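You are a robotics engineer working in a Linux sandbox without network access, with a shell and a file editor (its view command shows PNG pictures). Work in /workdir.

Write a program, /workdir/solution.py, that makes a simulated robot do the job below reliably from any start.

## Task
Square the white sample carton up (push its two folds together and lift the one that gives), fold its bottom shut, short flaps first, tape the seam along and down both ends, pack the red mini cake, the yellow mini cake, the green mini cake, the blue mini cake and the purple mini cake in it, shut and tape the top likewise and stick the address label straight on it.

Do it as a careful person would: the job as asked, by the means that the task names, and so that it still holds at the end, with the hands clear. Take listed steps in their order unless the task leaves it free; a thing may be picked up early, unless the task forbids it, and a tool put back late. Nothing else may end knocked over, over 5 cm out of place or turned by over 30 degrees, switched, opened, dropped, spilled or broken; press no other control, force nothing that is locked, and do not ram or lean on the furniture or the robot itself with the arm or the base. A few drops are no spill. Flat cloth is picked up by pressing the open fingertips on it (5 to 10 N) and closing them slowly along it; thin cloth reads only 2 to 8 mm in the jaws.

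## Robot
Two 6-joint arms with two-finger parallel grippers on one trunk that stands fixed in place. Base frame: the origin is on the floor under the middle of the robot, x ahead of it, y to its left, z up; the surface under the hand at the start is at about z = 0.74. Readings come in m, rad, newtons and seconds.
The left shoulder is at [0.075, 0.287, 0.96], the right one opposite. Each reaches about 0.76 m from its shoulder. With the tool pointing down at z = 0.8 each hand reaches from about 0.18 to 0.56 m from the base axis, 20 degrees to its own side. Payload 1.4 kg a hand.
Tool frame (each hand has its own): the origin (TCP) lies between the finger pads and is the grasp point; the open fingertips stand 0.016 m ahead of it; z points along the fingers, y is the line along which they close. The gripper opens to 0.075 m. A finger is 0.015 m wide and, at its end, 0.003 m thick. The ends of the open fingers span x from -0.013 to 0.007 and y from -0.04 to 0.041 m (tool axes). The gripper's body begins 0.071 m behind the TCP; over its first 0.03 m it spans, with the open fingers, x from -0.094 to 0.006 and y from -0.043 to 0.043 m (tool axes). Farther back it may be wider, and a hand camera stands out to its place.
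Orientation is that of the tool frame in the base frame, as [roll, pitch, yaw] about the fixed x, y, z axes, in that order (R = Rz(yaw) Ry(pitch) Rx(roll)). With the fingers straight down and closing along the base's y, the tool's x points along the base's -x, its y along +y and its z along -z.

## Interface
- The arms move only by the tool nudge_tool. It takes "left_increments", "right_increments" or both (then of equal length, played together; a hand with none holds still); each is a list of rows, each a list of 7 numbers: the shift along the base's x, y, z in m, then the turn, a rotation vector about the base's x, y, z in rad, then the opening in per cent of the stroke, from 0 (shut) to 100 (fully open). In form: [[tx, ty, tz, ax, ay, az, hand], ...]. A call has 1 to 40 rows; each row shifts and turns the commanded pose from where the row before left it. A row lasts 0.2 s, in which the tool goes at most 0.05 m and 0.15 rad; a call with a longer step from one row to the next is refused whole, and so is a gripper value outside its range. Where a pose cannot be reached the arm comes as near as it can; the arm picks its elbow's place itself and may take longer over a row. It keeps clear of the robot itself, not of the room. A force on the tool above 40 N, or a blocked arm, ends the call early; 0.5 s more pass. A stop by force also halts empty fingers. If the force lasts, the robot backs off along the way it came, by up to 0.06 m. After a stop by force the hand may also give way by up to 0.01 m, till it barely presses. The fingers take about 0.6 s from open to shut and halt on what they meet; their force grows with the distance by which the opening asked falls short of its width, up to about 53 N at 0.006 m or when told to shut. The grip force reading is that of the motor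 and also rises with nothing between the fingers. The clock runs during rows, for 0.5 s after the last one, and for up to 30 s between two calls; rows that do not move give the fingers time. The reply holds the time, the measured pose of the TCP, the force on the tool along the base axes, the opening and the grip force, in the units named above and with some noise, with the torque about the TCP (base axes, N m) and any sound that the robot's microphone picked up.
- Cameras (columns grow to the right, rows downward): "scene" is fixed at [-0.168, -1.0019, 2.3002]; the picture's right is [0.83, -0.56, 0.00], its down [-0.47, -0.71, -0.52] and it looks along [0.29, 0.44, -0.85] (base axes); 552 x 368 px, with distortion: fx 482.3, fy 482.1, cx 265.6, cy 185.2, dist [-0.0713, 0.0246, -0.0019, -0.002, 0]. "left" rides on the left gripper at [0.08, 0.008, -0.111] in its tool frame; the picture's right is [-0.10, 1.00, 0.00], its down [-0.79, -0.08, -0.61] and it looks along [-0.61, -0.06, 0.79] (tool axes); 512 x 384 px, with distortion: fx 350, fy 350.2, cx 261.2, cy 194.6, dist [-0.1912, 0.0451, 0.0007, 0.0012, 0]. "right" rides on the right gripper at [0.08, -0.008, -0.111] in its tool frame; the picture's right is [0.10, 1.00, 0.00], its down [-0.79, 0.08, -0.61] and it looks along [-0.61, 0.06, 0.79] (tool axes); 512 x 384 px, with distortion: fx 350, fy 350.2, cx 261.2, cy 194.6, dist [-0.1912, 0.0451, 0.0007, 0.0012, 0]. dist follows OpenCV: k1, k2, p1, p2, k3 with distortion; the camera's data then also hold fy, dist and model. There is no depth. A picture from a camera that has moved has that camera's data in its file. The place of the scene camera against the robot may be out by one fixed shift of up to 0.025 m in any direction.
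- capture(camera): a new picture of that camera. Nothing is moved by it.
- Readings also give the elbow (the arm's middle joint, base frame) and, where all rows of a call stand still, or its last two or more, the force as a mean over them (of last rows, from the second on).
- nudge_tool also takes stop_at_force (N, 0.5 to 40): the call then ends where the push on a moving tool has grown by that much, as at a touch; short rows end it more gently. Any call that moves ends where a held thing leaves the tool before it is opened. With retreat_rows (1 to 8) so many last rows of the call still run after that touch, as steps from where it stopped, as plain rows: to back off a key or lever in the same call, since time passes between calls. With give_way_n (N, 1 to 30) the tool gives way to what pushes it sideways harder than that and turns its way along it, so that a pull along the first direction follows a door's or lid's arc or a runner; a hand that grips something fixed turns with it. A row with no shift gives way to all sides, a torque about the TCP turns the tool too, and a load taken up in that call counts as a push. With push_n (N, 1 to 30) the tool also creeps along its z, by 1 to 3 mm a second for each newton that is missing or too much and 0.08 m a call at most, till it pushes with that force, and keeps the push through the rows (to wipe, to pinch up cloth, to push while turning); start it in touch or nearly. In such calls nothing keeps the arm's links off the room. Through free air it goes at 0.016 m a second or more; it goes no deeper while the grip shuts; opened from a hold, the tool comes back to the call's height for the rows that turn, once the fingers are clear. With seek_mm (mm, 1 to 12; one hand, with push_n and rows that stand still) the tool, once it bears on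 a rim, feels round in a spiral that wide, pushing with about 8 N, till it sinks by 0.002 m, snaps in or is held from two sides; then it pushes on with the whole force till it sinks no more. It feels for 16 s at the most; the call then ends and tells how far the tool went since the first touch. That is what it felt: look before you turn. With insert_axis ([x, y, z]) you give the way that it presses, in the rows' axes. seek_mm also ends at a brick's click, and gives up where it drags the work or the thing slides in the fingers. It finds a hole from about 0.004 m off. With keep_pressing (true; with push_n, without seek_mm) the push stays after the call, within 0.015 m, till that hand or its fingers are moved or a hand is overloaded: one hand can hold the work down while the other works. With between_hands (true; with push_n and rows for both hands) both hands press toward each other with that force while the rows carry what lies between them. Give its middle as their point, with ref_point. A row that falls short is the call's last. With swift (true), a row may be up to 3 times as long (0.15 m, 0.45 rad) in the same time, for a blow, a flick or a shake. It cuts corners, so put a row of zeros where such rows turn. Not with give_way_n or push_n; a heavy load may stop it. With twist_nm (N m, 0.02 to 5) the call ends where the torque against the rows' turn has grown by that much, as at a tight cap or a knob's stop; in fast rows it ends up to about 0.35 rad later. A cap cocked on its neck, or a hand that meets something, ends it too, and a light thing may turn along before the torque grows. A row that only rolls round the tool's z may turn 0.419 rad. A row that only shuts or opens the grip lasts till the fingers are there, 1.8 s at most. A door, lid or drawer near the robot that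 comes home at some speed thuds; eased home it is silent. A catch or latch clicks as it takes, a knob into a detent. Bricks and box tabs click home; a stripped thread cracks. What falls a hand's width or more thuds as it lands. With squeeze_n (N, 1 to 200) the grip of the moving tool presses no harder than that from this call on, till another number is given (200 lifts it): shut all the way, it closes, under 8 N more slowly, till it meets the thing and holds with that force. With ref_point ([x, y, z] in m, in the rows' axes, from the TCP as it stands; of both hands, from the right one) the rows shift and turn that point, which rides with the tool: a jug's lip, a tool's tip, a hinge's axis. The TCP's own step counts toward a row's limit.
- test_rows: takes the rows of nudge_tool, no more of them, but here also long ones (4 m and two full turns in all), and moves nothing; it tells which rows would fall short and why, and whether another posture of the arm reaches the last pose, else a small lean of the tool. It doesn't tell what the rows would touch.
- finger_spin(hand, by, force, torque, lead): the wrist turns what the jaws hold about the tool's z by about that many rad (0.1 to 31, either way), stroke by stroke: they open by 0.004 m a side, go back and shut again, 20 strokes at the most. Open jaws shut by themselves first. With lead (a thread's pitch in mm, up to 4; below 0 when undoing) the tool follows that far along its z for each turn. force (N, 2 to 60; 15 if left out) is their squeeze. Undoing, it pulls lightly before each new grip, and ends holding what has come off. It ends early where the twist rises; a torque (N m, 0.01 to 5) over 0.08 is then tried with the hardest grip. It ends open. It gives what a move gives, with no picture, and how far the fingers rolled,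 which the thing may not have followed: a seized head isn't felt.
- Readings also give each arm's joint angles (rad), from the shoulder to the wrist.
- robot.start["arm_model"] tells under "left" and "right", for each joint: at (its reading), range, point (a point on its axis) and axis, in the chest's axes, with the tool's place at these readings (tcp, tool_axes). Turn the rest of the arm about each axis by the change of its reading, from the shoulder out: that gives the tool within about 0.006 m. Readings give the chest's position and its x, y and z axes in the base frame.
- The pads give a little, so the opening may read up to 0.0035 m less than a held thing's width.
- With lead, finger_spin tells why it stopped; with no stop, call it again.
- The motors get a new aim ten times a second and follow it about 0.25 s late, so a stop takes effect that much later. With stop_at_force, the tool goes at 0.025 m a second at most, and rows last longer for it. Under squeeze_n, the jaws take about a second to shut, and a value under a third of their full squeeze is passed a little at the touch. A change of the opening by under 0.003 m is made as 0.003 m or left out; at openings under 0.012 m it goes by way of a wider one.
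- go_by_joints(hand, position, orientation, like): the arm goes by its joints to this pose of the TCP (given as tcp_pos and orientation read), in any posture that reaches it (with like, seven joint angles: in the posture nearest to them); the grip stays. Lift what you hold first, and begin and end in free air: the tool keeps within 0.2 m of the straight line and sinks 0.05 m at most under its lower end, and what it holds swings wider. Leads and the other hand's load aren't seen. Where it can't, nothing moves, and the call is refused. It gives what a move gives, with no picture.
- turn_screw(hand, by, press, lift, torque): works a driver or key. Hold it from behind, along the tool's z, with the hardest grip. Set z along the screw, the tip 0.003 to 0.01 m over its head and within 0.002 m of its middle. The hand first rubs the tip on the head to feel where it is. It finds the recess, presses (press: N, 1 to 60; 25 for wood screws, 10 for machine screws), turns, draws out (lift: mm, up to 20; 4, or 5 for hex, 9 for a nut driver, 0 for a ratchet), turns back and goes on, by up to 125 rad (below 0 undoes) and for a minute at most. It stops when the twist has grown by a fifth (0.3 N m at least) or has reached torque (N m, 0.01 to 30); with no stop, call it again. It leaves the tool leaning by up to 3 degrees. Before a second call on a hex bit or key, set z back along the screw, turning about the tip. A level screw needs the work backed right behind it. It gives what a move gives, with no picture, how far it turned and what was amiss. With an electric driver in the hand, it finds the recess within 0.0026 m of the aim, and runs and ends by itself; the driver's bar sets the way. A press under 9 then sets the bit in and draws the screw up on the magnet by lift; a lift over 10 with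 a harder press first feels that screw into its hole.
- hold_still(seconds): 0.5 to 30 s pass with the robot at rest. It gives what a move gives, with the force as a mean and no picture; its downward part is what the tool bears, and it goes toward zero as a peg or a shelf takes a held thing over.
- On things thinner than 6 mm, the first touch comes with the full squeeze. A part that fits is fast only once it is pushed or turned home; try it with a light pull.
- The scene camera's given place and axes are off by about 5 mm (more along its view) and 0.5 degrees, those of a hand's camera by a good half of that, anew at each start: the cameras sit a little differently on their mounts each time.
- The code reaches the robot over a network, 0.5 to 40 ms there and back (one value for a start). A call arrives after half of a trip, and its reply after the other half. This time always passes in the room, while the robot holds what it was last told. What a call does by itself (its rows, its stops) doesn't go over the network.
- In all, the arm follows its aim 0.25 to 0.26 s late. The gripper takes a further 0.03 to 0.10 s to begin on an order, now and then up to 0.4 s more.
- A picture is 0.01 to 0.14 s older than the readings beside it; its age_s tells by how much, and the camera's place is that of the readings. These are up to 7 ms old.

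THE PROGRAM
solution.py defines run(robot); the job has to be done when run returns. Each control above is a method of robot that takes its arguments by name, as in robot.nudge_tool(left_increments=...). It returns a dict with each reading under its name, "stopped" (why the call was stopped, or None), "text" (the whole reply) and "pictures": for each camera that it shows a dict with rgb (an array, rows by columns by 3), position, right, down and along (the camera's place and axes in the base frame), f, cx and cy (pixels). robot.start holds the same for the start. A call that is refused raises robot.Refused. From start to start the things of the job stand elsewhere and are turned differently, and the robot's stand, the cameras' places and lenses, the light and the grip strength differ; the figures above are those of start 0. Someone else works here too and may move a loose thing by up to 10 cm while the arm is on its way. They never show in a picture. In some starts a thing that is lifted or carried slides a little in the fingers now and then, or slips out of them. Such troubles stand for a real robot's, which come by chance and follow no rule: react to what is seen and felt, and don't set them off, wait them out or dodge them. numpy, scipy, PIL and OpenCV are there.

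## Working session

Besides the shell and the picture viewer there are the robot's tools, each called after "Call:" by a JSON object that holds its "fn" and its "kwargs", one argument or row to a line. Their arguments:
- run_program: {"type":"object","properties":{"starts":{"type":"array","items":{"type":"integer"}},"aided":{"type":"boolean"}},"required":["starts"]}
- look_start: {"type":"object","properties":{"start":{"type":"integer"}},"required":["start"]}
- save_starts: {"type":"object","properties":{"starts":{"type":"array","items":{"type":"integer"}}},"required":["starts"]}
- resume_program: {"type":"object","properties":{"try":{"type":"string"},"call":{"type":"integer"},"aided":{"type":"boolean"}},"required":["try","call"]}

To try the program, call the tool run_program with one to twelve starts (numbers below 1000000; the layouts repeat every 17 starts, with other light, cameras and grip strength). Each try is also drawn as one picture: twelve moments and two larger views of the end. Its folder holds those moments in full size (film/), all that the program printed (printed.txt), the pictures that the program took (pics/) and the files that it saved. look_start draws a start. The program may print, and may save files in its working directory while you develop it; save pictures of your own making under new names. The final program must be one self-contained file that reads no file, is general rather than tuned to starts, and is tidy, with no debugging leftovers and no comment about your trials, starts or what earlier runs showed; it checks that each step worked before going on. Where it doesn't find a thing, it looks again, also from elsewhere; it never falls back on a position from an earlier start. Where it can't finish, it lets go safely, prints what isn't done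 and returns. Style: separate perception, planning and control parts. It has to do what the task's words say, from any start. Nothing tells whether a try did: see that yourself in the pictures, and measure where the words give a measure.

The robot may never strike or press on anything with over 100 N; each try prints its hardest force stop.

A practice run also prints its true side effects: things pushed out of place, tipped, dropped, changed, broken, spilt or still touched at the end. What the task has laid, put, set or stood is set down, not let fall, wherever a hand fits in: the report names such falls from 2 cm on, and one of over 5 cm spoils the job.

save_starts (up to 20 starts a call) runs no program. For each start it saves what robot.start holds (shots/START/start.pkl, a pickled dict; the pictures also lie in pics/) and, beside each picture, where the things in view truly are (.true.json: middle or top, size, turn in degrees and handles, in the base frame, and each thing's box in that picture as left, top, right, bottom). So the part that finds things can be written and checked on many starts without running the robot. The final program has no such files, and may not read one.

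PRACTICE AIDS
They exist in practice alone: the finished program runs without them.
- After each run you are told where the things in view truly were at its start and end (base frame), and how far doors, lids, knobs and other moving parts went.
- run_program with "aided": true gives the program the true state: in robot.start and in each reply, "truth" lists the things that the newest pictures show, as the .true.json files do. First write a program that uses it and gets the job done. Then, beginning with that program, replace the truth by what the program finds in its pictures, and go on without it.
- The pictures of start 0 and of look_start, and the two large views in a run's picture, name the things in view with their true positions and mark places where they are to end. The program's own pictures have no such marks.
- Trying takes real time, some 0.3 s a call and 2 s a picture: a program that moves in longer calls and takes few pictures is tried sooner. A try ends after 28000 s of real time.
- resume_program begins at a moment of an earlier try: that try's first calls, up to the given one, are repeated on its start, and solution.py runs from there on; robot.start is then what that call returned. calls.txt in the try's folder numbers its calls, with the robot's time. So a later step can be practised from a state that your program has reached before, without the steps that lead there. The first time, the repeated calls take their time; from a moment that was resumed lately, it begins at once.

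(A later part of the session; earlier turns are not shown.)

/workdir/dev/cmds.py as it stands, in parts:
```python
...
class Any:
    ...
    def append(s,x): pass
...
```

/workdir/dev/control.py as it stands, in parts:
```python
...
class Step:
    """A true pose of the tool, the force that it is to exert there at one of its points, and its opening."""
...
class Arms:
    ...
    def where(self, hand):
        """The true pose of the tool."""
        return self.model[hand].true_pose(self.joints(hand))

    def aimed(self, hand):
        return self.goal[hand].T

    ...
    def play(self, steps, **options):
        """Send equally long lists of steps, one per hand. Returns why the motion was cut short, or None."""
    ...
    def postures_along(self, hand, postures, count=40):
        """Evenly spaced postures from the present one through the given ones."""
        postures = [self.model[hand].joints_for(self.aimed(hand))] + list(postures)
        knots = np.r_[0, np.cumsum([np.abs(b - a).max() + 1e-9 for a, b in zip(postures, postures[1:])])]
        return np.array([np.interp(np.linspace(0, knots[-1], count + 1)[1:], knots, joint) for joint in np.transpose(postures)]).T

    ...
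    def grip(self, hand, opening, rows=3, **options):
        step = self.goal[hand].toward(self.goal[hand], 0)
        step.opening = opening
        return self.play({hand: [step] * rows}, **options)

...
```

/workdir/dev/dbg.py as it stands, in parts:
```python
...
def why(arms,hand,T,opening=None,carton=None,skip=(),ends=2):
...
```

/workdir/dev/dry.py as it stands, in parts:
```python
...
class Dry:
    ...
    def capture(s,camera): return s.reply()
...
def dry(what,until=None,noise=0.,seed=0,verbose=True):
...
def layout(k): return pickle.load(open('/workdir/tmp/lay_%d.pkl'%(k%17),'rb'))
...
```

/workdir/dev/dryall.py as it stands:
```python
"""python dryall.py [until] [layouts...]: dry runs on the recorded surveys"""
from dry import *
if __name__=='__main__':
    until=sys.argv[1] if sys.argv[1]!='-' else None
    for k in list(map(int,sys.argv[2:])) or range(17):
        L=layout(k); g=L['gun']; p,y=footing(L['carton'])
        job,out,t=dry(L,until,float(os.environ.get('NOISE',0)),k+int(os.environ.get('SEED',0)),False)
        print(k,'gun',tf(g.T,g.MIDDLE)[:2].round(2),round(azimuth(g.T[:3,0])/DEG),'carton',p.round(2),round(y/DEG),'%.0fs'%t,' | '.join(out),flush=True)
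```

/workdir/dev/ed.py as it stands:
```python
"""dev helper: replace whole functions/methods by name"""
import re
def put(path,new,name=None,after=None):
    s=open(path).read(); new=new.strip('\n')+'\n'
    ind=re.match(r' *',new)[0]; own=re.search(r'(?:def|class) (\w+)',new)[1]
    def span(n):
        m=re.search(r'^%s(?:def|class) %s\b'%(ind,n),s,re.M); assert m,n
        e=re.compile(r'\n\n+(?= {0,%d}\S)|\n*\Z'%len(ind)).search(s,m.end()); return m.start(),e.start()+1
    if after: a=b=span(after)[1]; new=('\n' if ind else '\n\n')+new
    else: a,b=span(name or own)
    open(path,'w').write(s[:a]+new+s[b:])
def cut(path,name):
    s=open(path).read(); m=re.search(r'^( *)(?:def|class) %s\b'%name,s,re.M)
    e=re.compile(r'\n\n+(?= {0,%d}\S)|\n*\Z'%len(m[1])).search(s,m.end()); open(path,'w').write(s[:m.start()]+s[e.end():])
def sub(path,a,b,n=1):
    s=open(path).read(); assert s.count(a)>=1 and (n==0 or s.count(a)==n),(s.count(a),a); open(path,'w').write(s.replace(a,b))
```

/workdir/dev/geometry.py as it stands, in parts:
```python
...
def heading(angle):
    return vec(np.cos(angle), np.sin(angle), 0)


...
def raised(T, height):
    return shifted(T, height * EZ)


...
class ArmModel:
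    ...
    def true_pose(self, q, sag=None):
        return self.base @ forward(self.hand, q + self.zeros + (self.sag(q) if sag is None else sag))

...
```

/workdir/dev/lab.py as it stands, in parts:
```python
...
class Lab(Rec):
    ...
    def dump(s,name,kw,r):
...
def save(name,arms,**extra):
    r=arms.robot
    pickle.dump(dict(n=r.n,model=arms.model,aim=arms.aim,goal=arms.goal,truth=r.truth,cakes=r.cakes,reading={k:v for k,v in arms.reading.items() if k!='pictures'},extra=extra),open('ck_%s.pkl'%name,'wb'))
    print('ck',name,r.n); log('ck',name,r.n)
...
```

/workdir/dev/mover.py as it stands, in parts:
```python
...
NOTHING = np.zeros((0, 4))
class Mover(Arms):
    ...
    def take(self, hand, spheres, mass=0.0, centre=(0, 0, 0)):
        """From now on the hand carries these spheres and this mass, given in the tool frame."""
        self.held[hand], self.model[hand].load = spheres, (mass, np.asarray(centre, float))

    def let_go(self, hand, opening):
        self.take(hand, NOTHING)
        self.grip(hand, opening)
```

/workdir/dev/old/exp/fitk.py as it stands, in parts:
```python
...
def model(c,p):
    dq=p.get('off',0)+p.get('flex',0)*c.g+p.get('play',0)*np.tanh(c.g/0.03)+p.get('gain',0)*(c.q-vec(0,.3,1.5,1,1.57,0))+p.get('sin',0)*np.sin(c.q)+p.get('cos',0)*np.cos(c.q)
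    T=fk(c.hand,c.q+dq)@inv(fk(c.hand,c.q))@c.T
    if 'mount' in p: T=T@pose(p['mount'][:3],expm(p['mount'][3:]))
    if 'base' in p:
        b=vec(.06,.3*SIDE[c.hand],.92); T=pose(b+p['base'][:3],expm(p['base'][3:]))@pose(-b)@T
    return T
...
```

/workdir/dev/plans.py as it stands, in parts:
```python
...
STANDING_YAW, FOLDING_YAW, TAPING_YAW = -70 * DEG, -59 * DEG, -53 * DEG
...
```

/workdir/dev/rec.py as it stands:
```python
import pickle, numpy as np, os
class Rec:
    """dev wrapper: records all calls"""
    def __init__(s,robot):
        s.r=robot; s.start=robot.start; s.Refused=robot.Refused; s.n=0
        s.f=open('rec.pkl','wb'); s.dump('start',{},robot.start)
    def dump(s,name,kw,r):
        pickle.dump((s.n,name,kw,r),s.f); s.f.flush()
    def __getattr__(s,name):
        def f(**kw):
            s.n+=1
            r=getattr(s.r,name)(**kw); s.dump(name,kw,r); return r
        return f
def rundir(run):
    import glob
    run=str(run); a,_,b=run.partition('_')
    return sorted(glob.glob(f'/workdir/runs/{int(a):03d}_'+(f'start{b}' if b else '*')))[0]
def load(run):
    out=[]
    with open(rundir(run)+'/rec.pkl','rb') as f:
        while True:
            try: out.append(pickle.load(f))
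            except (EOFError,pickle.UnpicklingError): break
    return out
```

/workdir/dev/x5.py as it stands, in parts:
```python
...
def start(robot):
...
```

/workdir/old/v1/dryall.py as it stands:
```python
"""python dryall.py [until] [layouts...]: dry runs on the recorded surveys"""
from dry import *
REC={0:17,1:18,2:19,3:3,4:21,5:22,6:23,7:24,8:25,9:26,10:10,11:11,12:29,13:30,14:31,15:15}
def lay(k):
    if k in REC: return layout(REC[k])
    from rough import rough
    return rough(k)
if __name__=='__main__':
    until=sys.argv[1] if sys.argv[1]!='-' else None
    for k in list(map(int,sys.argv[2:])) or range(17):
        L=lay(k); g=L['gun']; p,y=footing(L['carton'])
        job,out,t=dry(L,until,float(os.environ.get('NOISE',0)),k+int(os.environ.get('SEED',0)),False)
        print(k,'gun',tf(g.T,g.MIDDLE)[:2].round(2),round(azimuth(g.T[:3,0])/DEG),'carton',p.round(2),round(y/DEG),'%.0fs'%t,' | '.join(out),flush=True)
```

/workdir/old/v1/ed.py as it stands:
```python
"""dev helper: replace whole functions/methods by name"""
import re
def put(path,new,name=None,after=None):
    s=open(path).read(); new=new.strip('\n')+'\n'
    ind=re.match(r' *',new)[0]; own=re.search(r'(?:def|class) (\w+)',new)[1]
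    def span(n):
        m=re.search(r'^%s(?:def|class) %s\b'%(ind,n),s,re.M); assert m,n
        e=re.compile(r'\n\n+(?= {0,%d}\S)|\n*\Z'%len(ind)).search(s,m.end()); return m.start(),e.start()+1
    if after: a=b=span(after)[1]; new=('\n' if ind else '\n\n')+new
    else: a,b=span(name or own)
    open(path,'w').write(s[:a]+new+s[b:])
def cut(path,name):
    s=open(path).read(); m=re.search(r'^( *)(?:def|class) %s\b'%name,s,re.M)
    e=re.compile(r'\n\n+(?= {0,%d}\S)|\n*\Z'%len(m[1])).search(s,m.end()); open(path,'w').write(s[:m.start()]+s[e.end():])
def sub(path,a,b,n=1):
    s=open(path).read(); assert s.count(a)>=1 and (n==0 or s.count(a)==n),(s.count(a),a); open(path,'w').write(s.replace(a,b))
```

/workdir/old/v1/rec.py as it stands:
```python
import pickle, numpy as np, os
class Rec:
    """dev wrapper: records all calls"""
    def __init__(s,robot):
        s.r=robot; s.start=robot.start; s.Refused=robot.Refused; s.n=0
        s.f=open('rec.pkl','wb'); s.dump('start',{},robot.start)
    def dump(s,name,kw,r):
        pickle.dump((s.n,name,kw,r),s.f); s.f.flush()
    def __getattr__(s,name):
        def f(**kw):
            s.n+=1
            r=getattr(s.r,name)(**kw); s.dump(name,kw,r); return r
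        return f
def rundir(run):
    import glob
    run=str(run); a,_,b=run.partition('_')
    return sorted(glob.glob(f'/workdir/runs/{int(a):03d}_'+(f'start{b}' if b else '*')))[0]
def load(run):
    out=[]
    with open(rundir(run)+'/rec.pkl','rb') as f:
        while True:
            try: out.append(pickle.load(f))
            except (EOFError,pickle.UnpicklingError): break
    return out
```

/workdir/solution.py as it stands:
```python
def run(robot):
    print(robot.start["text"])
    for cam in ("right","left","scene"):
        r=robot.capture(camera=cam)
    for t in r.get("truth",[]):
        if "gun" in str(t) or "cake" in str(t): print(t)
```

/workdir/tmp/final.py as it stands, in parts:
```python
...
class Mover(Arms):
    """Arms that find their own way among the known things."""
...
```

```bash
cd /workdir/dev; cat > /tmp/a.py <<'EOF'
from ed import *
sub('mover.py','''        self.take(hand, NOTHING)
        self.grip(hand, opening)''','''        """Open the hand where it is, with no push left in the arm that would throw it down."""
        self.take(hand, NOTHING)
        self.play({hand: [Step(raised(self.where(hand), 0.002), opening=opening)] * 3})''',1)
EOF
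./py /tmp/a.py; cat planning.py; cd ../runs/075_start142; python3 - <<'EOF'
import glob,json
caps=[int(l.split()[0]) for l in open('calls.txt') if 'capture' in l]
fs=sorted(f for f in glob.glob('pics/*.json') if not f.startswith('pics/000'))
for n,f in zip(caps,fs):
    if 430<n<500 or 630<n<690: print(n,f,json.load(open(f))['position'],json.load(open(f))['along'])
EOF
```

```text
from survey import *


# =====================================================================================
# Planning: clearances and paths
# =====================================================================================
def balls(a, b, radius, count):
    """A row of spheres (x, y, z, radius) from a to b."""
    return np.c_[np.linspace(a, b, count), np.full(count, radius)]


def hand_balls(hand, opening):
    """Spheres that cover the gripper and its camera in the tool frame; the first four are the fingers' ends."""
    half = opening / 2
    fingers = [(x, side * (half + y), z, r) for x, y, z, r in (
        (-0.002, 0, 0.011, 0.005), (-0.004, 0, -0.004, 0.009), (-0.009, 0.001, -0.024, 0.014), (-0.008, 0.007, -0.052, 0.015),
        (-0.035, 0.007, -0.052, 0.015), (-0.06, 0.007, -0.066, 0.013)) for side in (-1, 1)]
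    body = [(x, y, -0.088, 0.02) for x in (-0.012, -0.044, -0.076) for y in (-0.027, 0, 0.027)]
    camera = vec(0.08, 0.008 * SIDE[hand], -0.115)
    return np.vstack([fingers, body, balls((-0.044, 0, -0.125), (-0.044, 0, -0.18), 0.038, 3),
                      balls((0, 0, -0.112), camera, 0.008, 5)[:-1], np.r_[camera, 0.018]])


def turns(axis, angles):
    """Rotations about a coordinate axis by many angles."""
    i, j = (axis + 1) % 3, (axis + 2) % 3
    R = np.zeros((len(angles), 3, 3))
    R[:, axis, axis] = 1
    R[:, i, i] = R[:, j, j] = np.cos(angles)
    R[:, j, i] = np.sin(angles)
    R[:, i, j] = -R[:, j, i]
    return R


def arm_balls(model, postures, in_hand):
    """Centres (posture, sphere, xyz) and radii of the spheres of a hand and of its arm."""
    s, q = -SIDE[model.hand], np.atleast_2d(postures) + model.zeros
    R = turns(2, s * q[:, 0])
    shoulder = arm_base(model.hand) + 0.02 * R[:, :, 0]
    R = R @ turns(1, q[:, 1])
    elbow = shoulder + 0.264 * R[:, :, 2]
    R = R @ turns(1, q[:, 2] - PI / 2)
    heel, knuckle = elbow + 0.06 * R[:, :, 2] + 0.06 * R[:, :, 0], elbow + R @ vec(0.245, 0, 0.06)
    R = R @ turns(1, q[:, 3])
    wrist = knuckle + 0.074 * R[:, :, 0]
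    motor = wrist + 0.066 * R[:, :, 2]
    R = R @ turns(2, -s * (q[:, 4] - PI / 2)) @ turns(0, s * q[:, 5]) @ TOOL_AXES
    tool = wrist[:, None] + (in_hand[:, :3] + WRIST_TO_TCP) @ R.transpose(0, 2, 1)
    links = ([motor, (motor + knuckle) / 2] + list(np.linspace(knuckle, heel, 5)) + list(np.linspace(elbow, shoulder, 5)[:3]))
    radii = [0.04, 0.036] + [0.042] * 5 + [0.048] * 3
    return tf(model.base, np.concatenate([tool, np.stack(links, 1)], 1)), np.r_[in_hand[:, 3], radii]


@functools.lru_cache(None)
def box_edges(*half):
    pieces = []
    for axis, a, b in itertools.product(range(3), (-1, 1), (-1, 1)):
        marks = [np.roll([place, a, b], axis) * half for place in np.linspace(-1, 1, round(half[axis] / 0.014) + 1)]
        pieces += zip(marks, marks[1:])
    return np.array(pieces)


class Block:
    """A box-shaped solid, given by its range along each axis of a frame."""

    def __init__(self, T, x, y, z, colour=None):
        self.T, self.colour = T @ pose((sum(x) / 2, sum(y) / 2, sum(z) / 2)), colour
        self.half = np.abs([x[1] - x[0], y[1] - y[0], z[1] - z[0]]) / 2

    def local(self, points):
        return (points - self.T[:3, 3]) @ self.T[:3, :3]

    def outside(self, local):
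        return np.abs(local) - self.half

    def distance(self, points):
        outside = self.outside(self.local(points))
        return np.sqrt((np.maximum(outside, 0) ** 2).sum(-1)) + np.minimum(outside.max(-1), 0)

    def crossings(self, eye, rays):
        middle, half = -eye[:, None] / rays, self.half[:, None] / np.abs(rays)
        return (middle - half).max(0), (middle + half).min(0)

    def hit(self, eye, rays):
        """After how many of its lengths each ray from the eye meets the solid."""
        first, last = self.crossings(self.local(eye), self.T[:3, :3].T @ rays.T + 1e-12)
        return np.where((first < last) & (first > 0), first, np.inf)

    def edges(self):
        """Pieces of the edges, by (piece, end, xyz)."""
        return tf(self.T, box_edges(*self.half.round(5)))


class Drum(Block):
    """A cylinder about the z axis of a frame."""

    def __init__(self, T, radius, z, colour=None):
        super().__init__(T, (-radius, radius), (-radius, radius), z, colour)

    def outside(self, local):
        return np.stack([np.hypot(local[..., 0], local[..., 1]), np.abs(local[..., 2])], -1) - self.half[1:]

    def crossings(self, eye, rays):
        first, last = super().crossings(eye, rays)
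        square = rays[0] ** 2 + rays[1] ** 2
        middle = -eye[:2] @ rays[:2] / square
        half = np.sqrt(np.maximum(middle ** 2 + (self.half[0] ** 2 - eye[:2] @ eye[:2]) / square, 0))
        return np.maximum(first, middle - half), np.minimum(last, middle + half)

    def edges(self):
        rim = np.array([[heading(k * PI / 7), heading((k + 1) * PI / 7)] for k in range(14)])
        return tf(self.T, np.concatenate([rim + EZ, rim - EZ]) * self.half)


class Solid(list):
    """Blocks that stand fixed."""

    def blocks(self):
        return self


TABLE = Solid([Block(np.eye(4), (-2, 2), (-2, 2), (0, TABLE_Z))])
TRUNK = Solid([Block(np.eye(4), (-0.3, 0.163), (-0.44, 0.44), (0.7, 0.863)), Block(np.eye(4), (-0.1, 0.04), (-0.055, 0.055), (0.8, 2))])


def gaps(centres, radii, blocks):
    """For each posture, the least distance between its spheres and the blocks."""
    return np.min([(block.distance(centres) - radii).min(-1) for block in blocks], 0)


def gaps_between(a, b):
    """For each posture, the least distance between two sets of spheres."""
    (A, ra), (B, rb) = a, b
    square = (A ** 2).sum(-1)[:, :, None] + (B ** 2).sum(-1)[:, None] - 2 * A @ B.transpose(0, 2, 1)
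    return (np.sqrt(np.maximum(square, 0)) - ra[:, None] - rb).min((1, 2))


class Room:
    """Judges the postures of one arm among the obstacles and beside the other arm."""

    def __init__(self, model, in_hand, blocks, other=None):
        self.model, self.in_hand, self.blocks, self.other = model, in_hand, blocks, other

    def clearance(self, postures):
        centres, radii = own = arm_balls(self.model, postures, self.in_hand)
        column = np.tile(arm_base(self.model.hand) - vec(0, 0.07)[:, None] * EZ, (len(centres), 1, 1))
        root = np.concatenate([centres[:, -3:], column], 1), vec(0.06, 0.06, 0.06, 0.074, 0.055)
        count = len(self.in_hand)
        gap = np.min([gaps(*own, self.blocks), gaps_between((centres[:, :count], radii[:count]), root), wrist_reach(postures) - 0.08], 0)
        return gap if self.other is None else np.minimum(gap, gaps_between(own, self.other))

    def route(self, start, goal, shunned):
        """Postures that lead from start to goal, if possible well wide of the shunned blocks and of the other arm; or None."""
        def own(postures):
            return arm_balls(self.model, postures, self.in_hand)

        rules = [(self.clearance, 0.025, 0.04), (lambda q: gaps_between(own(q), self.other), 0.05, 0.08)]
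        rules += [(lambda q: gaps(*own(q), shunned), 0.05, 0.1)] * bool(shunned)
        return find_route(start, goal, rules, 80) or find_route(start, goal, rules[:1], 600)


def find_route(start, goal, rules, tries):
    """Postures that lead from start to goal by straight joint moves, or None.
    Each rule has a measure of clearance, how much of it is wanted, and how fast (m/rad) it has to grow from the ends on."""
    ends = np.array([start, goal])
    spares = [measure(ends) - 0.003 for measure, _, _ in rules]

    def free(a, b):
        q = np.linspace(a, b, int(np.abs(b - a).max() / 0.04) + 2)
        from_ends = np.abs(q[:, None] - ends).max(-1)
        return all((measure(q) >= np.minimum(wanted, (spare + growth * from_ends).min(1))).all()
                   for (measure, wanted, growth), spare in zip(rules, spares))

    if free(start, goal):
        return [goal]
    random = np.random.default_rng(0)
    trees = [[start]], [[goal]]
    for k in range(tries):
        centre = start + (goal - start) * random.random() + vec(0, -0.25, -0.1, 0, 0, 0)
        target = np.clip(centre + random.normal(0, min(0.8, 0.2 + k / 200), 6), JOINT_LOW + 0.08, JOINT_HIGH - 0.08)
        target[2] = max(target[2], 0.7)
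        reached = []
        for tree in trees:
            path = min(tree, key=lambda path: norm(path[-1] - target))
            for part in (1, 0.4):
                q = path[-1] + (target - path[-1]) * part
                if free(path[-1], q):
                    tree.append(path + [q])
                    reached += [tree[-1]] * (part == 1)
                    break
        if len(reached) == 2:
            path = reached[0] + reached[1][-2::-1]
            for _ in range(3):
                path = [q for a, b in zip(path, path[1:]) for q in (a, (a + b) / 2)] + [goal]
                short, k = [start], 0
                while k < len(path) - 1:
                    k = next(j for j in range(len(path) - 1, k, -1) if j == k + 1 or free(path[k], path[j]))
                    short.append(path[k])
                path = short
            return path[1:]
    return None
436 pics/482_left.json [0.2913, 0.0512, 1.0796] [0.5024, -0.5805, -0.6408]
437 pics/483_right.json [0.1679, -0.2065, 1.1194] [0.6997, -0.1545, -0.6976]
441 pics/487_left.json [0.2375, 0.2852, 0.9589] [0.302, -0.0034, -0.9533]
467 pics/514_left.json [0.2913, 0.0517, 1.0821] [0.4956, -0.573, -0.6528]
468 pics/515_right.json [0.2428, -0.3692, 1.134] [0.4889, 0.5181, -0.7018]
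472 pics/519_left.json [0.2161, 0.2794, 0.9547] [0.4627, 0.0034, -0.8865]
488 pics/536_right.json [0.2475, -0.14, 0.9448] [0.3524, 0.5029, -0.7892]
497 pics/545_right.json [0.3673, -0.3577, 1.1621] [0.2459, 0.569, -0.7848]
632 pics/685_left.json [0.3316, 0.1105, 1.0343] [0.4104, -0.7633, -0.499]
633 pics/686_right.json [0.2725, -0.371, 1.1428] [0.3591, 0.5187, -0.7759]
641 pics/694_left.json [0.3127, -0.0593, 0.9152] [0.5455, -0.7721, -0.3259]
642 pics/695_right.json [0.2733, -0.3766, 1.1427] [0.357, 0.5176, -0.7776]
645 pics/698_right.json [0.2906, -0.688, 1.0861] [0.4828, 0.3553, -0.8005]
648 pics/701_right.json [0.4552, -0.6135, 0.9628] [-0.3974, -0.1573, -0.904]
676 pics/730_left.json [0.3028, 0.0437, 1.0859] [0.4974, -0.5706, -0.6535]
677 pics/731_right.json [0.2543, -0.381, 1.1345] [0.4862, 0.5199, -0.7024]
683 pics/737_left.json [0.3097, -0.056, 0.9149] [0.5399, -0.7755, -0.3273]
684 pics/738_right.json [0.2544, -0.3791, 1.134] [0.4819, 0.523, -0.703]
687 pics/741_right.json [0.2926, -0.6872, 1.0878] [0.4865, 0.3589, -0.7966]
```

```bash
cd /workdir; grep -l test_rows dev/*.py; grep -h "would meet" runs/*/log.txt | cut -c1-200 | sort | uniq | head -20; cat dev/da.sh; cat dev/dbg.py
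```

```text
TEXT 0 right hand out of reach, approached as far as the arm can: row 4 (row 4: the arm would meet the other arm; short by 0.005 m and 0.0 rad)
TEXT 118 right hand out of reach, approached as far as the arm can: row 1 (row 1: the arm would meet the robot's body; short by 0.007 m and 0.035 rad)
TEXT 143 right hand out of reach, approached as far as the arm can: row 16 (row 16: the arm would meet the robot's body; short by 0.003 m and 0.052 rad)
TEXT 160 right hand out of reach, approached as far as the arm can: row 6 (row 6: the arm would meet the robot's body; short by 0.005 m and 0.07 rad)
TEXT 160 right hand out of reach, approached as far as the arm can: row 6 (row 6: the arm would meet the robot's body; short by 0.009 m and 0.052 rad)
TEXT 254 right hand out of reach, approached as far as the arm can: row 2 (row 2: the arm would meet the other arm; short by 0.005 m and 0.0 rad)
TEXT 260 right hand out of reach, approached as far as the arm can: row 3 (row 3: the arm would meet the other arm; short by 0.01 m and 0.0 rad)
TEXT 313 right hand out of reach, approached as far as the arm can: row 10 (row 10: the arm would meet the other arm; short by 0.009 m and 0.017 rad)
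TEXT 315 right hand out of reach, approached as far as the arm can: row 4 (row 4: the arm would meet the other arm; short by 0.005 m and 0.0 rad)
TEXT 402 right hand out of reach, approached as far as the arm can: row 9 (row 9: the arm would meet the other arm; short by 0.012 m and 0.017 rad)
TEXT 405 left hand out of reach, approached as far as the arm can: row 1 (row 1: the arm would meet the other arm; short by 0.018 m and 0.0 rad)
TEXT 406 left hand out of reach, approached as far as the arm can: row 1 (row 1: the arm would meet the other arm; short by 0.021 m and 0.0 rad)
TEXT 427 right hand out of reach, approached as far as the arm can: row 2 (row 2: the arm would meet the other arm; short by 0.012 m and 0.052 rad)
TEXT 442 right hand out of reach, approached as far as the arm can: row 1 (row 1: the arm would meet the other arm; short by 0.009 m and 0.017 rad)
TEXT 543 left hand out of reach, approached as far as the arm can: row 12 (row 12: the arm would meet the other arm; short by 0.007 m and 0.052 rad)
TEXT 630 right hand out of reach, approached as far as the arm can: row 3 (row 3: the arm would meet the other arm; short by 0.006 m and 0.035 rad)
TEXT 78 right hand out of reach, approached as far as the arm can: row 8 (row 8: the arm would meet the robot's body; short by 0.015 m and 0.052 rad)
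TEXT 79 right hand out of reach, approached as far as the arm can: row 1 (row 1: the arm would meet the robot's body; short by 0.014 m and 0.052 rad)
TEXT 80 right hand out of reach, approached as far as the arm can: row 1 (row 1: the arm would meet the robot's body; short by 0.018 m and 0.052 rad)
TEXT 81 right hand out of reach, approached as far as the arm can: row 1 (row 1: the arm would meet the robot's body; short by 0.015 m and 0.052 rad)
#!/bin/bash
# da.sh until layouts...: dry runs, two at a time
export OMP_NUM_THREADS=1 OPENBLAS_NUM_THREADS=1; u=$1; shift
echo "$@" | tr ' ' '\n' | xargs -P2 -I{} /workdir/dev/py dryall.py $u {} | sort -n
from dry import *
def ck(pattern):
    f=sorted(glob.glob('/workdir/runs/'+pattern))[-1]
    d=Dry(pickle.load(open(f,'rb'))['reading']); job=Job(d); load_checkpoint(job,d,f); d.T=dict(job.arms.aim); return job
def att(T):
    z=T[:3,2]; a=azimuth(z); p=np.arcsin(-z[2]); R=(rz(a)@ry(p-PI/2)@FINGERS_DOWN).T@T[:3,:3]
    return tuple(round(x/DEG) for x in (a,p,azimuth(R[:,0])))
def why(arms,hand,T,opening=None,carton=None,skip=(),ends=2):
    m=arms.model[hand]; q=m.rough_joints(T); M=np.minimum(q-JOINT_LOW,JOINT_HIGH-q); M[2]=min(M[2],.6*(q[2]-ELBOW_STRAIGHT-.2))
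    S=arms.shape(hand,opening)[ends:]; C,R=arm_balls(m,q,S); w=[]
    for name,t in arms.things.items():
        bl=(carton or t).blocks(skip) if name=='carton' else t.blocks()
        D=np.array([b.distance(C[0])-R for b in bl]); k,j=np.unravel_index(D.argmin(),D.shape); w.append((D.min(),'%s%d/b%d'%(name,k,j+ends)))
    w.append((Room(m,S,[Block(np.eye(4),(5,6),(5,6),(5,6))]).clearance(q)[0],'self'))
    return '%s %s J%d %.2f '%(tf(T,TIP),att(T),M.argmin()+1,M.min())+' '.join('%s %.0f'%(n,1000*d) for d,n in sorted(w)[:2])
```

```bash
cd /workdir/dev; cat dryall.py dry.py; ls ../runs/048*; sed -n 345,375p plans.py
```

```text
"""python dryall.py [until] [layouts...]: dry runs on the recorded surveys"""
from dry import *
if __name__=='__main__':
    until=sys.argv[1] if sys.argv[1]!='-' else None
    for k in list(map(int,sys.argv[2:])) or range(17):
        L=layout(k); g=L['gun']; p,y=footing(L['carton'])
        job,out,t=dry(L,until,float(os.environ.get('NOISE',0)),k+int(os.environ.get('SEED',0)),False)
        print(k,'gun',tf(g.T,g.MIDDLE)[:2].round(2),round(azimuth(g.T[:3,0])/DEG),'carton',p.round(2),round(y/DEG),'%.0fs'%t,' | '.join(out),flush=True)
"""dry run of the job against an ideal robot and world: python dry.py LAYOUT|CHECKPOINT [until] [noise]"""
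from drive import *
import drive, lab
class Dry:
    class Refused(Exception): pass
    def __init__(s,start):
        s.r={k:v for k,v in start.items() if k!='truth'}; s.r['pictures']=pickle.load(open('/workdir/shots/3/start.pkl','rb'))['pictures']; s.start=s.r; s.t=0; s.n=0
        s.T={h:forward(h,np.delete(s.r[h+'_joint angles'],2)) for h in SIDE}; s.truth={}; s.cakes=[]; s.all_cakes={}
    def reply(s):
        r=dict(s.r); r['stopped']=None; r['text']=''; r['time']=s.t; s.n+=1
        for h in SIDE:
            r[h+'_joint angles']=np.insert(inverse(h,s.T[h]),2,0); r[h+'_tcp_pos']=s.T[h][:3,3]; r[h+'_orientation']=Rotation.from_matrix(s.T[h][:3,:3]).as_euler('xyz')
        return r
    def nudge_tool(s,**k):
        n=0
        for h in SIDE:
            for row in k.get(h+'_increments',[]):
                assert norm(row[:3])<=.05 and norm(row[3:6])<=.15, row
                s.T[h]=moved(s.T[h],np.array(row[:6]))
            n=max(n,len(k.get(h+'_increments',[])))
        s.t+=n*.2+.5; return s.reply()
    def go_by_joints(s,hand,position,orientation,like=None):
        s.T[hand]=pose(position,Rotation.from_euler('xyz',orientation).as_matrix()); s.t+=2; return s.reply()
    def hold_still(s,seconds): s.t+=seconds; return s.reply()
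    def capture(s,camera): return s.reply()
class DryJob(Job):
    noise=0
    def jitter(s,c):
        return c.moved_to(turned(shifted(c.T,np.r_[s.rnd.normal(0,s.noise*.01,2),0]),rz(s.rnd.normal(0,s.noise*3*DEG)),c.T[:3,3]))
    def look(s,hands,on_wood=None): s.arms.rest(); s.pics+=len(hands); return []
    def is_taped(s):
        if s.carton.shut:
            s.view_from(["right"], s.carton.at(END, 0, 0.02), 0.33, s.carton.T[:3, :3] @ vec(-0.75, 0.3, -0.6))
            J.require(unit(tf(s.arms.aimed('right'),(.08,0,-.111))-s.carton.at(END,0,TOP))@s.carton.T[:3,0]-.3,'wall view')
        return False
    def is_labelled(s): return False
def dry(what,until=None,noise=0.,seed=0,verbose=True):
    os.makedirs('/workdir/tmp/dry',exist_ok=True); os.chdir('/workdir/tmp/dry')
    W.find_carton=lambda guesses,ev: guesses[0] if sys._getframe(2).f_code.co_name in('make_room','slide_to','hold_long_flaps','pack') else job.jitter(guesses[0])
    W.find=lambda t,*a,**k:t; W.likeness=W.stays=J.share=lambda *a:1; W.find_moved=lambda *a:{}; J.holds=lambda *a:True; J.has_moved=lambda *a:False
    J.confirm=W.confirm=lambda *a: None
    low=[]
    def require(merit,what):
        if merit<float(os.environ.get("LOW",.1)): low.append('%s %.2f'%(what,merit))
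    import search, plans
    J.require=W.require=search.require=plans.require=require
    Arms.where=lambda s,h: s.aimed(h) if h in s.goal else s.model[h].true_pose(s.joints(h))
    Arms.width=lambda s,h: .022 if h in job.loads and job.loads[h][0]=='gun' else .05
    if isinstance(what,str):
        d=Dry(pickle.load(open(what,'rb'))['reading']); job=DryJob(d); load_checkpoint(job,d,what); d.T=dict(job.arms.aim)
    else:
        d=Dry(pickle.load(open('/workdir/shots/3/start.pkl','rb'))); job=DryJob(d); job.things.update(what); job.stage=1; job.arms.swing({h:[PARK[h]] for h in SIDE})
    job.noise,job.rnd,job.pics=noise,np.random.default_rng(seed),0; out=[]
    for name,(_,f) in list(zip(NAMES+['home'],job.steps()+[(0,job.return_gun)]))[job.stage:NAMES.index(until)+1 if until else None]:
        t,c=d.t,time.time(); del low[:]
        try: f()
        except Exception as e:
            if verbose: traceback.print_exc()
            out.append('%s FAILED %r %s %s'%(name,e,low,[x.name for x in traceback.extract_tb(e.__traceback__)[1:]])); print(out[-1]) if verbose else 0; break
        if low: out.append('%s: %s'%(name,'; '.join(low)))
        if verbose: print('%-9s %4.0fs cpu %.1f %s'%(name,d.t-t,time.time()-c,'; '.join(low)),flush=True)
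    return job,out,d.t
def layout(k): return pickle.load(open('/workdir/tmp/lay_%d.pkl'%(k%17),'rb'))
if __name__=='__main__':
    a=sys.argv[1:]+[None]*3
    job,_,t=dry(layout(int(a[0])) if a[0].isdigit() else a[0],a[1] if a[1]!='-' else None,float(a[2] or 0)); print('total %.0f s, %d pictures'%(t,job.pics))
calls.txt
film
film.png
pics
printed.txt
selfc.pkl
solution.py
            merits = np.minimum(np.minimum(taking[hand], setting.max(1)), 0.15) - 0.0002 * np.abs(CAKE_TILTS)
            retaking = later_merit(arms, name, T) - 0.05 if tilts is None else cake_merits(arms, "right", name, T)[tilts].max()
            merit, tilt = min(merits.max(), retaking), merits.argmax()
            if merit > found[0]:
                found = (merit, hand, tilt, T @ cake_grips([CAKE_TILTS[tilt]], CAKE_YAWS)[setting[tilt].argmax()])
        if found[0] > 0.08:
            break
    require(found[0], "move the %s cake" % name)
    return found[1:]


def plan_packing(arms, carton, number):
    """For each tilt of the grip, the right hand's roomiest way to lower a cake into the carton and slide it along the floor to the
    spot of that number. Returns paths of the tool and their merits."""
    first, last, y = CAKE_SPOTS[number]
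    leans = np.array([pose((0, 0, 0.02 + 0.022 * np.sin(lean * DEG)), expm(heading(way) * lean * DEG)) @ pose((0, 0, -0.02))
                      for lean, count in ((0, 1), (8, 6), (15, 8)) for way in np.arange(count) * 2 * PI / count])
    held = leans[None] @ cake_grips(CAKE_TILTS, CAKE_YAWS)[:, None]
    paths = np.array([carton.T @ pose(vec(*place) + FLOOR * EZ) @ held for place in (
        (0.7 * first, 0, 0.12), (first, y, 0.052), (first, y, 0.006), (last, y, 0.004), (last, y, 0.04))])
    beside = carton.blocks([key for key in carton.flaps if key[0] == -1])
    beside += [Drum(carton.T @ pose((*spot[1:], FLOOR)), Cake.RADIUS + 0.002, (0, Cake.HEIGHT)) for spot in CAKE_SPOTS[:number]]
    merits = np.min([arms.merits("right", poses, 0.066, ("carton", *COLOURS), beside, ends=0) for poses in paths], 0)
    merits = (np.minimum(merits, 0.25) + leans[:, 2, 2] - 1).reshape(len(CAKE_TILTS), -1)
    return paths.reshape(len(paths), len(merits), -1, 4, 4).swapaxes(0, 1)[np.arange(len(merits)), :, merits.argmax(1)], merits.max(1)


LABEL_GRIPS = np.array([pose((0.001 - Feeder.LABEL[0] / 2, 0, 0), frame(rz(skew * DEG) @ ry(pitch * DEG) @ EX, y=flip * EZ))
                        for skew in (0, -15, 15, -30, 30) for pitch in (20, 30) for flip in (1, -1)])
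```

```bash
cd /workdir/dev; cat > /tmp/a.py <<'EOF'
from dry import *
from dbg import why
old=Mover.swing
def sw(s,routes,*a,**k):
    for h,r in routes.items():
        if h=='left' and len(s.held[h]):
            qs=s.postures_along(h,r)
            print('route',len(r),why(s,h,s.aimed(h)))
            for q in qs[[1,3,5,8,12,20,30]]: print('    ',q,why(s,h,s.model[h].true_pose(q)))
    return old(s,routes,*a,**k)
Mover.swing=sw
dry(layout(6),'blue',0,0,False)
EOF
export OMP_NUM_THREADS=1 OPENBLAS_NUM_THREADS=1; ./py /tmp/a.py; cat ../runs/048*/solution.py
```

```text
route 2 [0.502 0.01  0.823] (0, 90, 150) J6 0.10 feeder0/b30 19 table0/b29 70
     [ 0.647  1.074  0.691  1.328  1.559 -1.822] [0.503 0.016 0.836] (-59, 88, 82) J3 0.15 feeder0/b30 21 table0/b30 83
     [ 0.635  1.031  0.724  1.303  1.544 -1.684] [0.504 0.021 0.848] (-58, 86, 74) J3 0.17 feeder0/b30 27 table0/b30 95
     [ 0.624  0.987  0.757  1.277  1.53  -1.545] [0.503 0.026 0.861] (-58, 84, 67) J3 0.19 feeder0/b30 36 table0/b30 107
     [ 0.607  0.922  0.806  1.24   1.509 -1.338] [0.5   0.032 0.878] (-57, 80, 55) J3 0.22 feeder0/b30 51 purple0/b30 119
     [ 0.585  0.836  0.872  1.189  1.481 -1.061] [0.494 0.039 0.901] (-55, 76, 39) J3 0.26 feeder0/b30 73 purple0/b30 132
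     [ 0.54   0.662  1.004  1.088  1.424 -0.508] [0.479 0.043 0.947] (-53, 67, 9) J3 0.34 feeder0/b29 117 trunk0/b42 152
     [0.505 0.524 1.219 0.971 1.406 0.184] [0.451 0.041 0.954] (-51, 65, -31) J3 0.47 feeder1/b29 128 self 161
route 1 [0.28  0.288 0.825] (75, 60, 0) J6 0.45 trunk0/b28 65 table0/b29 70
     [ 0.329 -0.007  2.423  0.716  2.068  1.526] [0.289 0.272 0.824] (71, 62, 2) J6 0.53 trunk0/b28 63 table0/b30 69
     [0.362 0.023 2.39  0.691 2.04  1.442] [0.296 0.256 0.824] (66, 63, 3) J6 0.62 trunk0/b28 62 table0/b30 68
     [0.395 0.052 2.358 0.666 2.011 1.357] [0.304 0.24  0.823] (60, 65, 4) J3 0.69 trunk0/b28 61 table0/b30 68
     [0.445 0.097 2.309 0.628 1.968 1.23 ] [0.313 0.215 0.822] (51, 67, 5) J3 0.74 trunk0/b28 59 table0/b30 67
     [0.511 0.156 2.244 0.578 1.911 1.061] [0.324 0.18  0.82 ] (37, 69, 4) J3 0.81 trunk0/b28 58 table0/b30 65
     [0.642 0.274 2.115 0.478 1.796 0.723] [0.338 0.107 0.817] (4, 70, -2) J3 0.94 purple0/b30 53 trunk0/b28 57
     [0.807 0.422 1.953 0.354 1.653 0.301] [0.34  0.01  0.811] (-34, 67, -6) J3 0.91 table0/b30 55 trunk0/b28 63
import sys
sys.path.insert(0,'/workdir/dev/old/exp')
from selfc import run
```

```bash
cd /workdir; python3 -c "
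from PIL import Image
fs=['698_right','701_right','731_right','738_right','741_right','744_right']
im=Image.new('RGB',(1536,768))
for k,f in enumerate(fs): im.paste(Image.open('runs/075_start142/pics/%s.png'%f),(512*(k%3),384*(k//3)))
im.save('tmp/m.png')"; grep -n "TAPE_PATH" -B6 -A22 dev/plans.py | sed -n 1,75p
```

```text
418-
419-def gun_places(yaws):
420-    return [Gun.lying_at((x, y), yaw * DEG) for x in np.arange(0.36, 0.53, 0.02) for y in np.arange(-0.72, -0.55, 0.02) for yaw in yaws]
421-
422-
423-WALL_RUN, TOP_RUN = END + Gun.ROLLER, TOP + Gun.ROLLER
424:TAPE_PATH = [
425-    # roller x, z; least and most raise of the handle; force along x, z
426-    (WALL_RUN + 0.035, TOP - 0.047, 115, 135, 0, 0),
427-    (WALL_RUN + 0.012, TOP - 0.047, 115, 135, 0, 0),
428-    (WALL_RUN + 0.004, TOP - 0.047, 115, 135, 0, 0),
429-    (WALL_RUN, TOP - 0.047, 115, 135, -6, 0),
430-    (WALL_RUN, TOP - 0.03, 115, 135, -6, 1),
431-    (WALL_RUN, TOP - 0.014, 110, 130, -6, 1),
432-    (WALL_RUN, TOP - 0.012, 110, 130, -0.7, 1),
433-    (WALL_RUN, TOP_RUN + 0.001, 105, 120, 0, 1),
434-    (END - 0.001, TOP_RUN + 0.003, 95, 110, -0.5, 0),
435-    (END - 0.007, TOP_RUN, 90, 105, -0.5, -8),
436-    (END - 0.05, TOP_RUN, 80, 100, -1, -10),
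437-    (0.03, TOP_RUN, 80, 100, -1, -11),
438-    (-0.02, TOP_RUN, 70, 95, -1, -11),
439-    (-0.065, TOP_RUN, 60, 90, -1, -11),
440-    (-0.095, TOP_RUN, 50, 75, -1, -9),
441-    (-END + 0.01, TOP_RUN, 45, 60, -0.5, -8),
442-    (-END + 0.006, TOP_RUN, 35, 50, -0.5, -1),
443-    (-WALL_RUN - 0.006, TOP_RUN, 30, 40, -1, 0),
444-    (-WALL_RUN - 0.006, TOP - 0.004, 25, 35, -0.5, -0.5),
445-    (-WALL_RUN - 0.003, TOP - 0.013, 25, 35, 0, -0.7),
446-    (-WALL_RUN, TOP - 0.014, 25, 35, 6, -0.7),
--
452-
453-
454-def plan_taping(arms, carton, grip):
455-    """The raise of the gun's handle (degrees) at each point of the tape's path, and the least merit."""
456-    raises = np.arange(25, 140, 5)
457-    merits = []
458:    for x, z, least, most, _, _ in TAPE_PATH:
459-        row = arms.merits("right", [gun_upright(carton, x, z, raised) @ grip for raised in raises], 0.022, ("carton", "gun"), ends=0)
460-        merits.append([np.where((raises >= least) & (raises <= most), np.minimum(row, 0.25) - 0.0005 * np.abs(raises - (least + most) / 2), -1)])
461-    _, chosen, merit = roomiest(np.array(merits), 6)
462-    return raises[chosen], merit
463-
464-
465-def plan_hold(arms, carton, steps):
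466-    """A fingertip of the left hand that holds the carton down beside the gun's steps, no nearer to the edge than it has to be.
467-    The robot keeps the commanded postures apart, so these need room as well as the true ones."""
468-    poses, merits = presses(arms, "left", carton, [(x, y) for x in (-0.098, -0.08) for y in (0.046, 0.054, 0.061, 0.068)])
469-    centres, radii = arms.spheres("right", [step.T for step in steps], 0.022)
470-    merits = kept_apart(arms, "left", poses, merits, 0, (centres, radii + 0.008))
471-    require(merits.max(), "hold the carton")
472-    chosen = np.argsort(-merits)[:min(250, np.sum(merits > -0.05))]
473-    poses, (centres, radii) = poses[chosen], arms.commanded_spheres("right", steps, 0.022)
474-    own = arms.commanded_spheres("left", [Step(T, -HOLDING_FORCE * EZ) for T in poses], 0)
475-    merits = np.minimum(merits[chosen], 10 * np.min([gaps_between(own, (row[None], radii + 0.028)) for row in centres], 0))
476-    return best(poses, merits, "hold the carton", 0.14, -0.03 * poses[:, 2, 2] - 4 * (poses @ np.r_[TIP, 1])[:, :3] @ carton.T[:3, 1])
```

View /workdir/tmp/m.png

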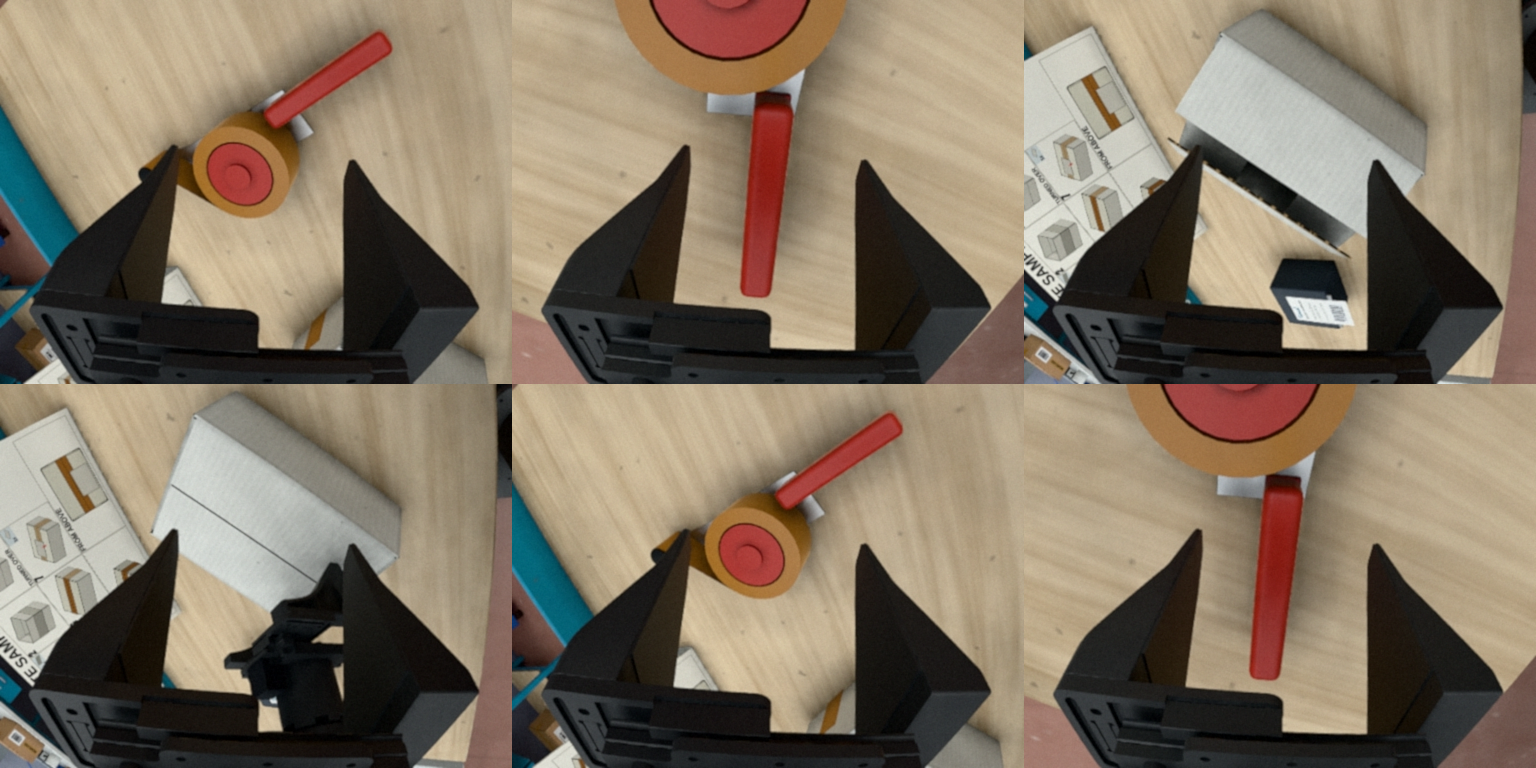

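```bash
cd /workdir/dev; cat > gang.py <<'EOF'
"""gang.py RUN_S... : true angle of the gun against the wall (deg) at the first wall and up to the cut"""
from drive import *
from rec import load, rundir
for run in sys.argv[1:]:
    out=[]; last=0
    for n,name,kw,r in load(run):
        g=[t for t in r.get('truth',[]) if 'gun' in t['name']]
        if name!='nudge_tool' or 'right_increments' not in kw or 'left_increments' not in kw or not g or abs(g[0]['tilt']-90)>15: continue
        g=g[0]; d=np.array(g['handles'][0])-g['centre']; a=np.arctan2(d[2],-d@heading(TAPING_YAW))/DEG+11.2
        if n>last+12: out.append([n])
        last=n; out[-1].append('%.0f%s'%(a,'*'*('rip' in str(r.get('heard')))+'S'*('snap' in str(r.get('heard')))))
    for o in out: print(run,*o)
EOF
./py gang.py 72_136 72_146 73_143 73_148 74_141 74_151; sed -n 446,452p plans.py
```

```text
72_136 280 116 117 117 117* 116* 116 111 107 103 99* 91* 86* 81* 76* 68* 57 47 42 38 37 36* 32* 32 32* 43 50S 43
72_136 706 116 116 116 116* 116* 115 111 107 103 99* 91* 85* 80* 76* 67* 57 47 43 38 37 36* 32* 31 32* 43 50S 44
72_146 265 121 122 122 121* 121* 116* 111 106 103 99* 92* 87* 82* 76* 67* 57* 47 43 38 37 35* 30* 30 30* 41 49S 44
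73_143 247 121 121 121 121* 121* 117 111 106 103 98* 91* 86* 80* 76* 67* 56* 46 42 37 32 31* 31* 31 31* 42 50S 43
73_143 646 121 121 121 120* 120* 115 110 105 103 98* 90* 85* 80 75S 66 55 47 42 38 31 31* 30* 30 31* 42 50S 43
73_143 724 121 121 121 121* 120* 115 111 105 103 98* 91* 86* 81* 76* 67* 56* 47 42 37 33 32* 31* 32 32* 43 50S 43
73_148 288 122 122 122 121* 121* 115 112 107 103 99* 93* 87* 82* 78* 68* 58 47 43 38 37 25
73_148 361 116 116 117 117* 117* 117 112 107 103 98* 93* 87* 82* 77* 68* 57* 47 43 38 33 32* 31* 32 32* 43 50S 44
73_148 769 121 122 122 122* 121* 117* 112 106 103 99* 92* 87* 82* 77* 68* 58 48 42 38 37 32* 32* 32 32* 43 50S 44
74_141 280 121 121 122 121* 122* 116 111 107 103 98* 92* 87* 82* 77* 67* 57* 47 43 38 32 30* 30 30 30* 41 49S 43
74_141 661 121 122 122 122* 121* 117 112 107 103 99* 93* 87* 82* 77* 68* 56* 48 43 38 32 32* 31* 31* 31 42 50S 44
74_151 258 121 121 122 121* 121* 116 111 106 102 98* 92* 86* 81* 76* 67* 56 47 42 38 37 35* 30* 30* 30 41 49S 43
74_151 597 121 121 121 121* 121* 116* 111 106 103 98* 92* 86* 81* 76* 67* 56 47 42 37 31 30* 30 30* 30 42 49S 43
    (-WALL_RUN, TOP - 0.014, 25, 35, 6, -0.7),
    (-WALL_RUN, TOP - 0.03, 25, 30, 6, -0.7),
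    (-WALL_RUN, TOP - 0.04, 25, 30, 6, -0.7),
    (-WALL_RUN, TOP - 0.047, 25, 30, 6, -0.7)]
HAND_OVER, HOLDING_FORCE = 11, 17
GRIP_GIVE, ROLLER_DRIFT = 0.004, 0.004  # how far the gun gives way upward and sideways as it presses on the top
```

```bash
cd /workdir; cat > solution.py <<'EOF'
import pickle
def run(robot):
    print("\n".join(l for l in robot.start["text"].split("\n") if not l.startswith(("left","chest"))))
    out=[robot.start]
    for cam in ("right","left","scene"):
        r=robot.capture(camera=cam); out.append(r)
    pickle.dump(out,open("state.pkl","wb"))
    for t in r.get("truth",[]):
        if "gun" in str(t): print(t)
EOF
```

```text
(no output)
```

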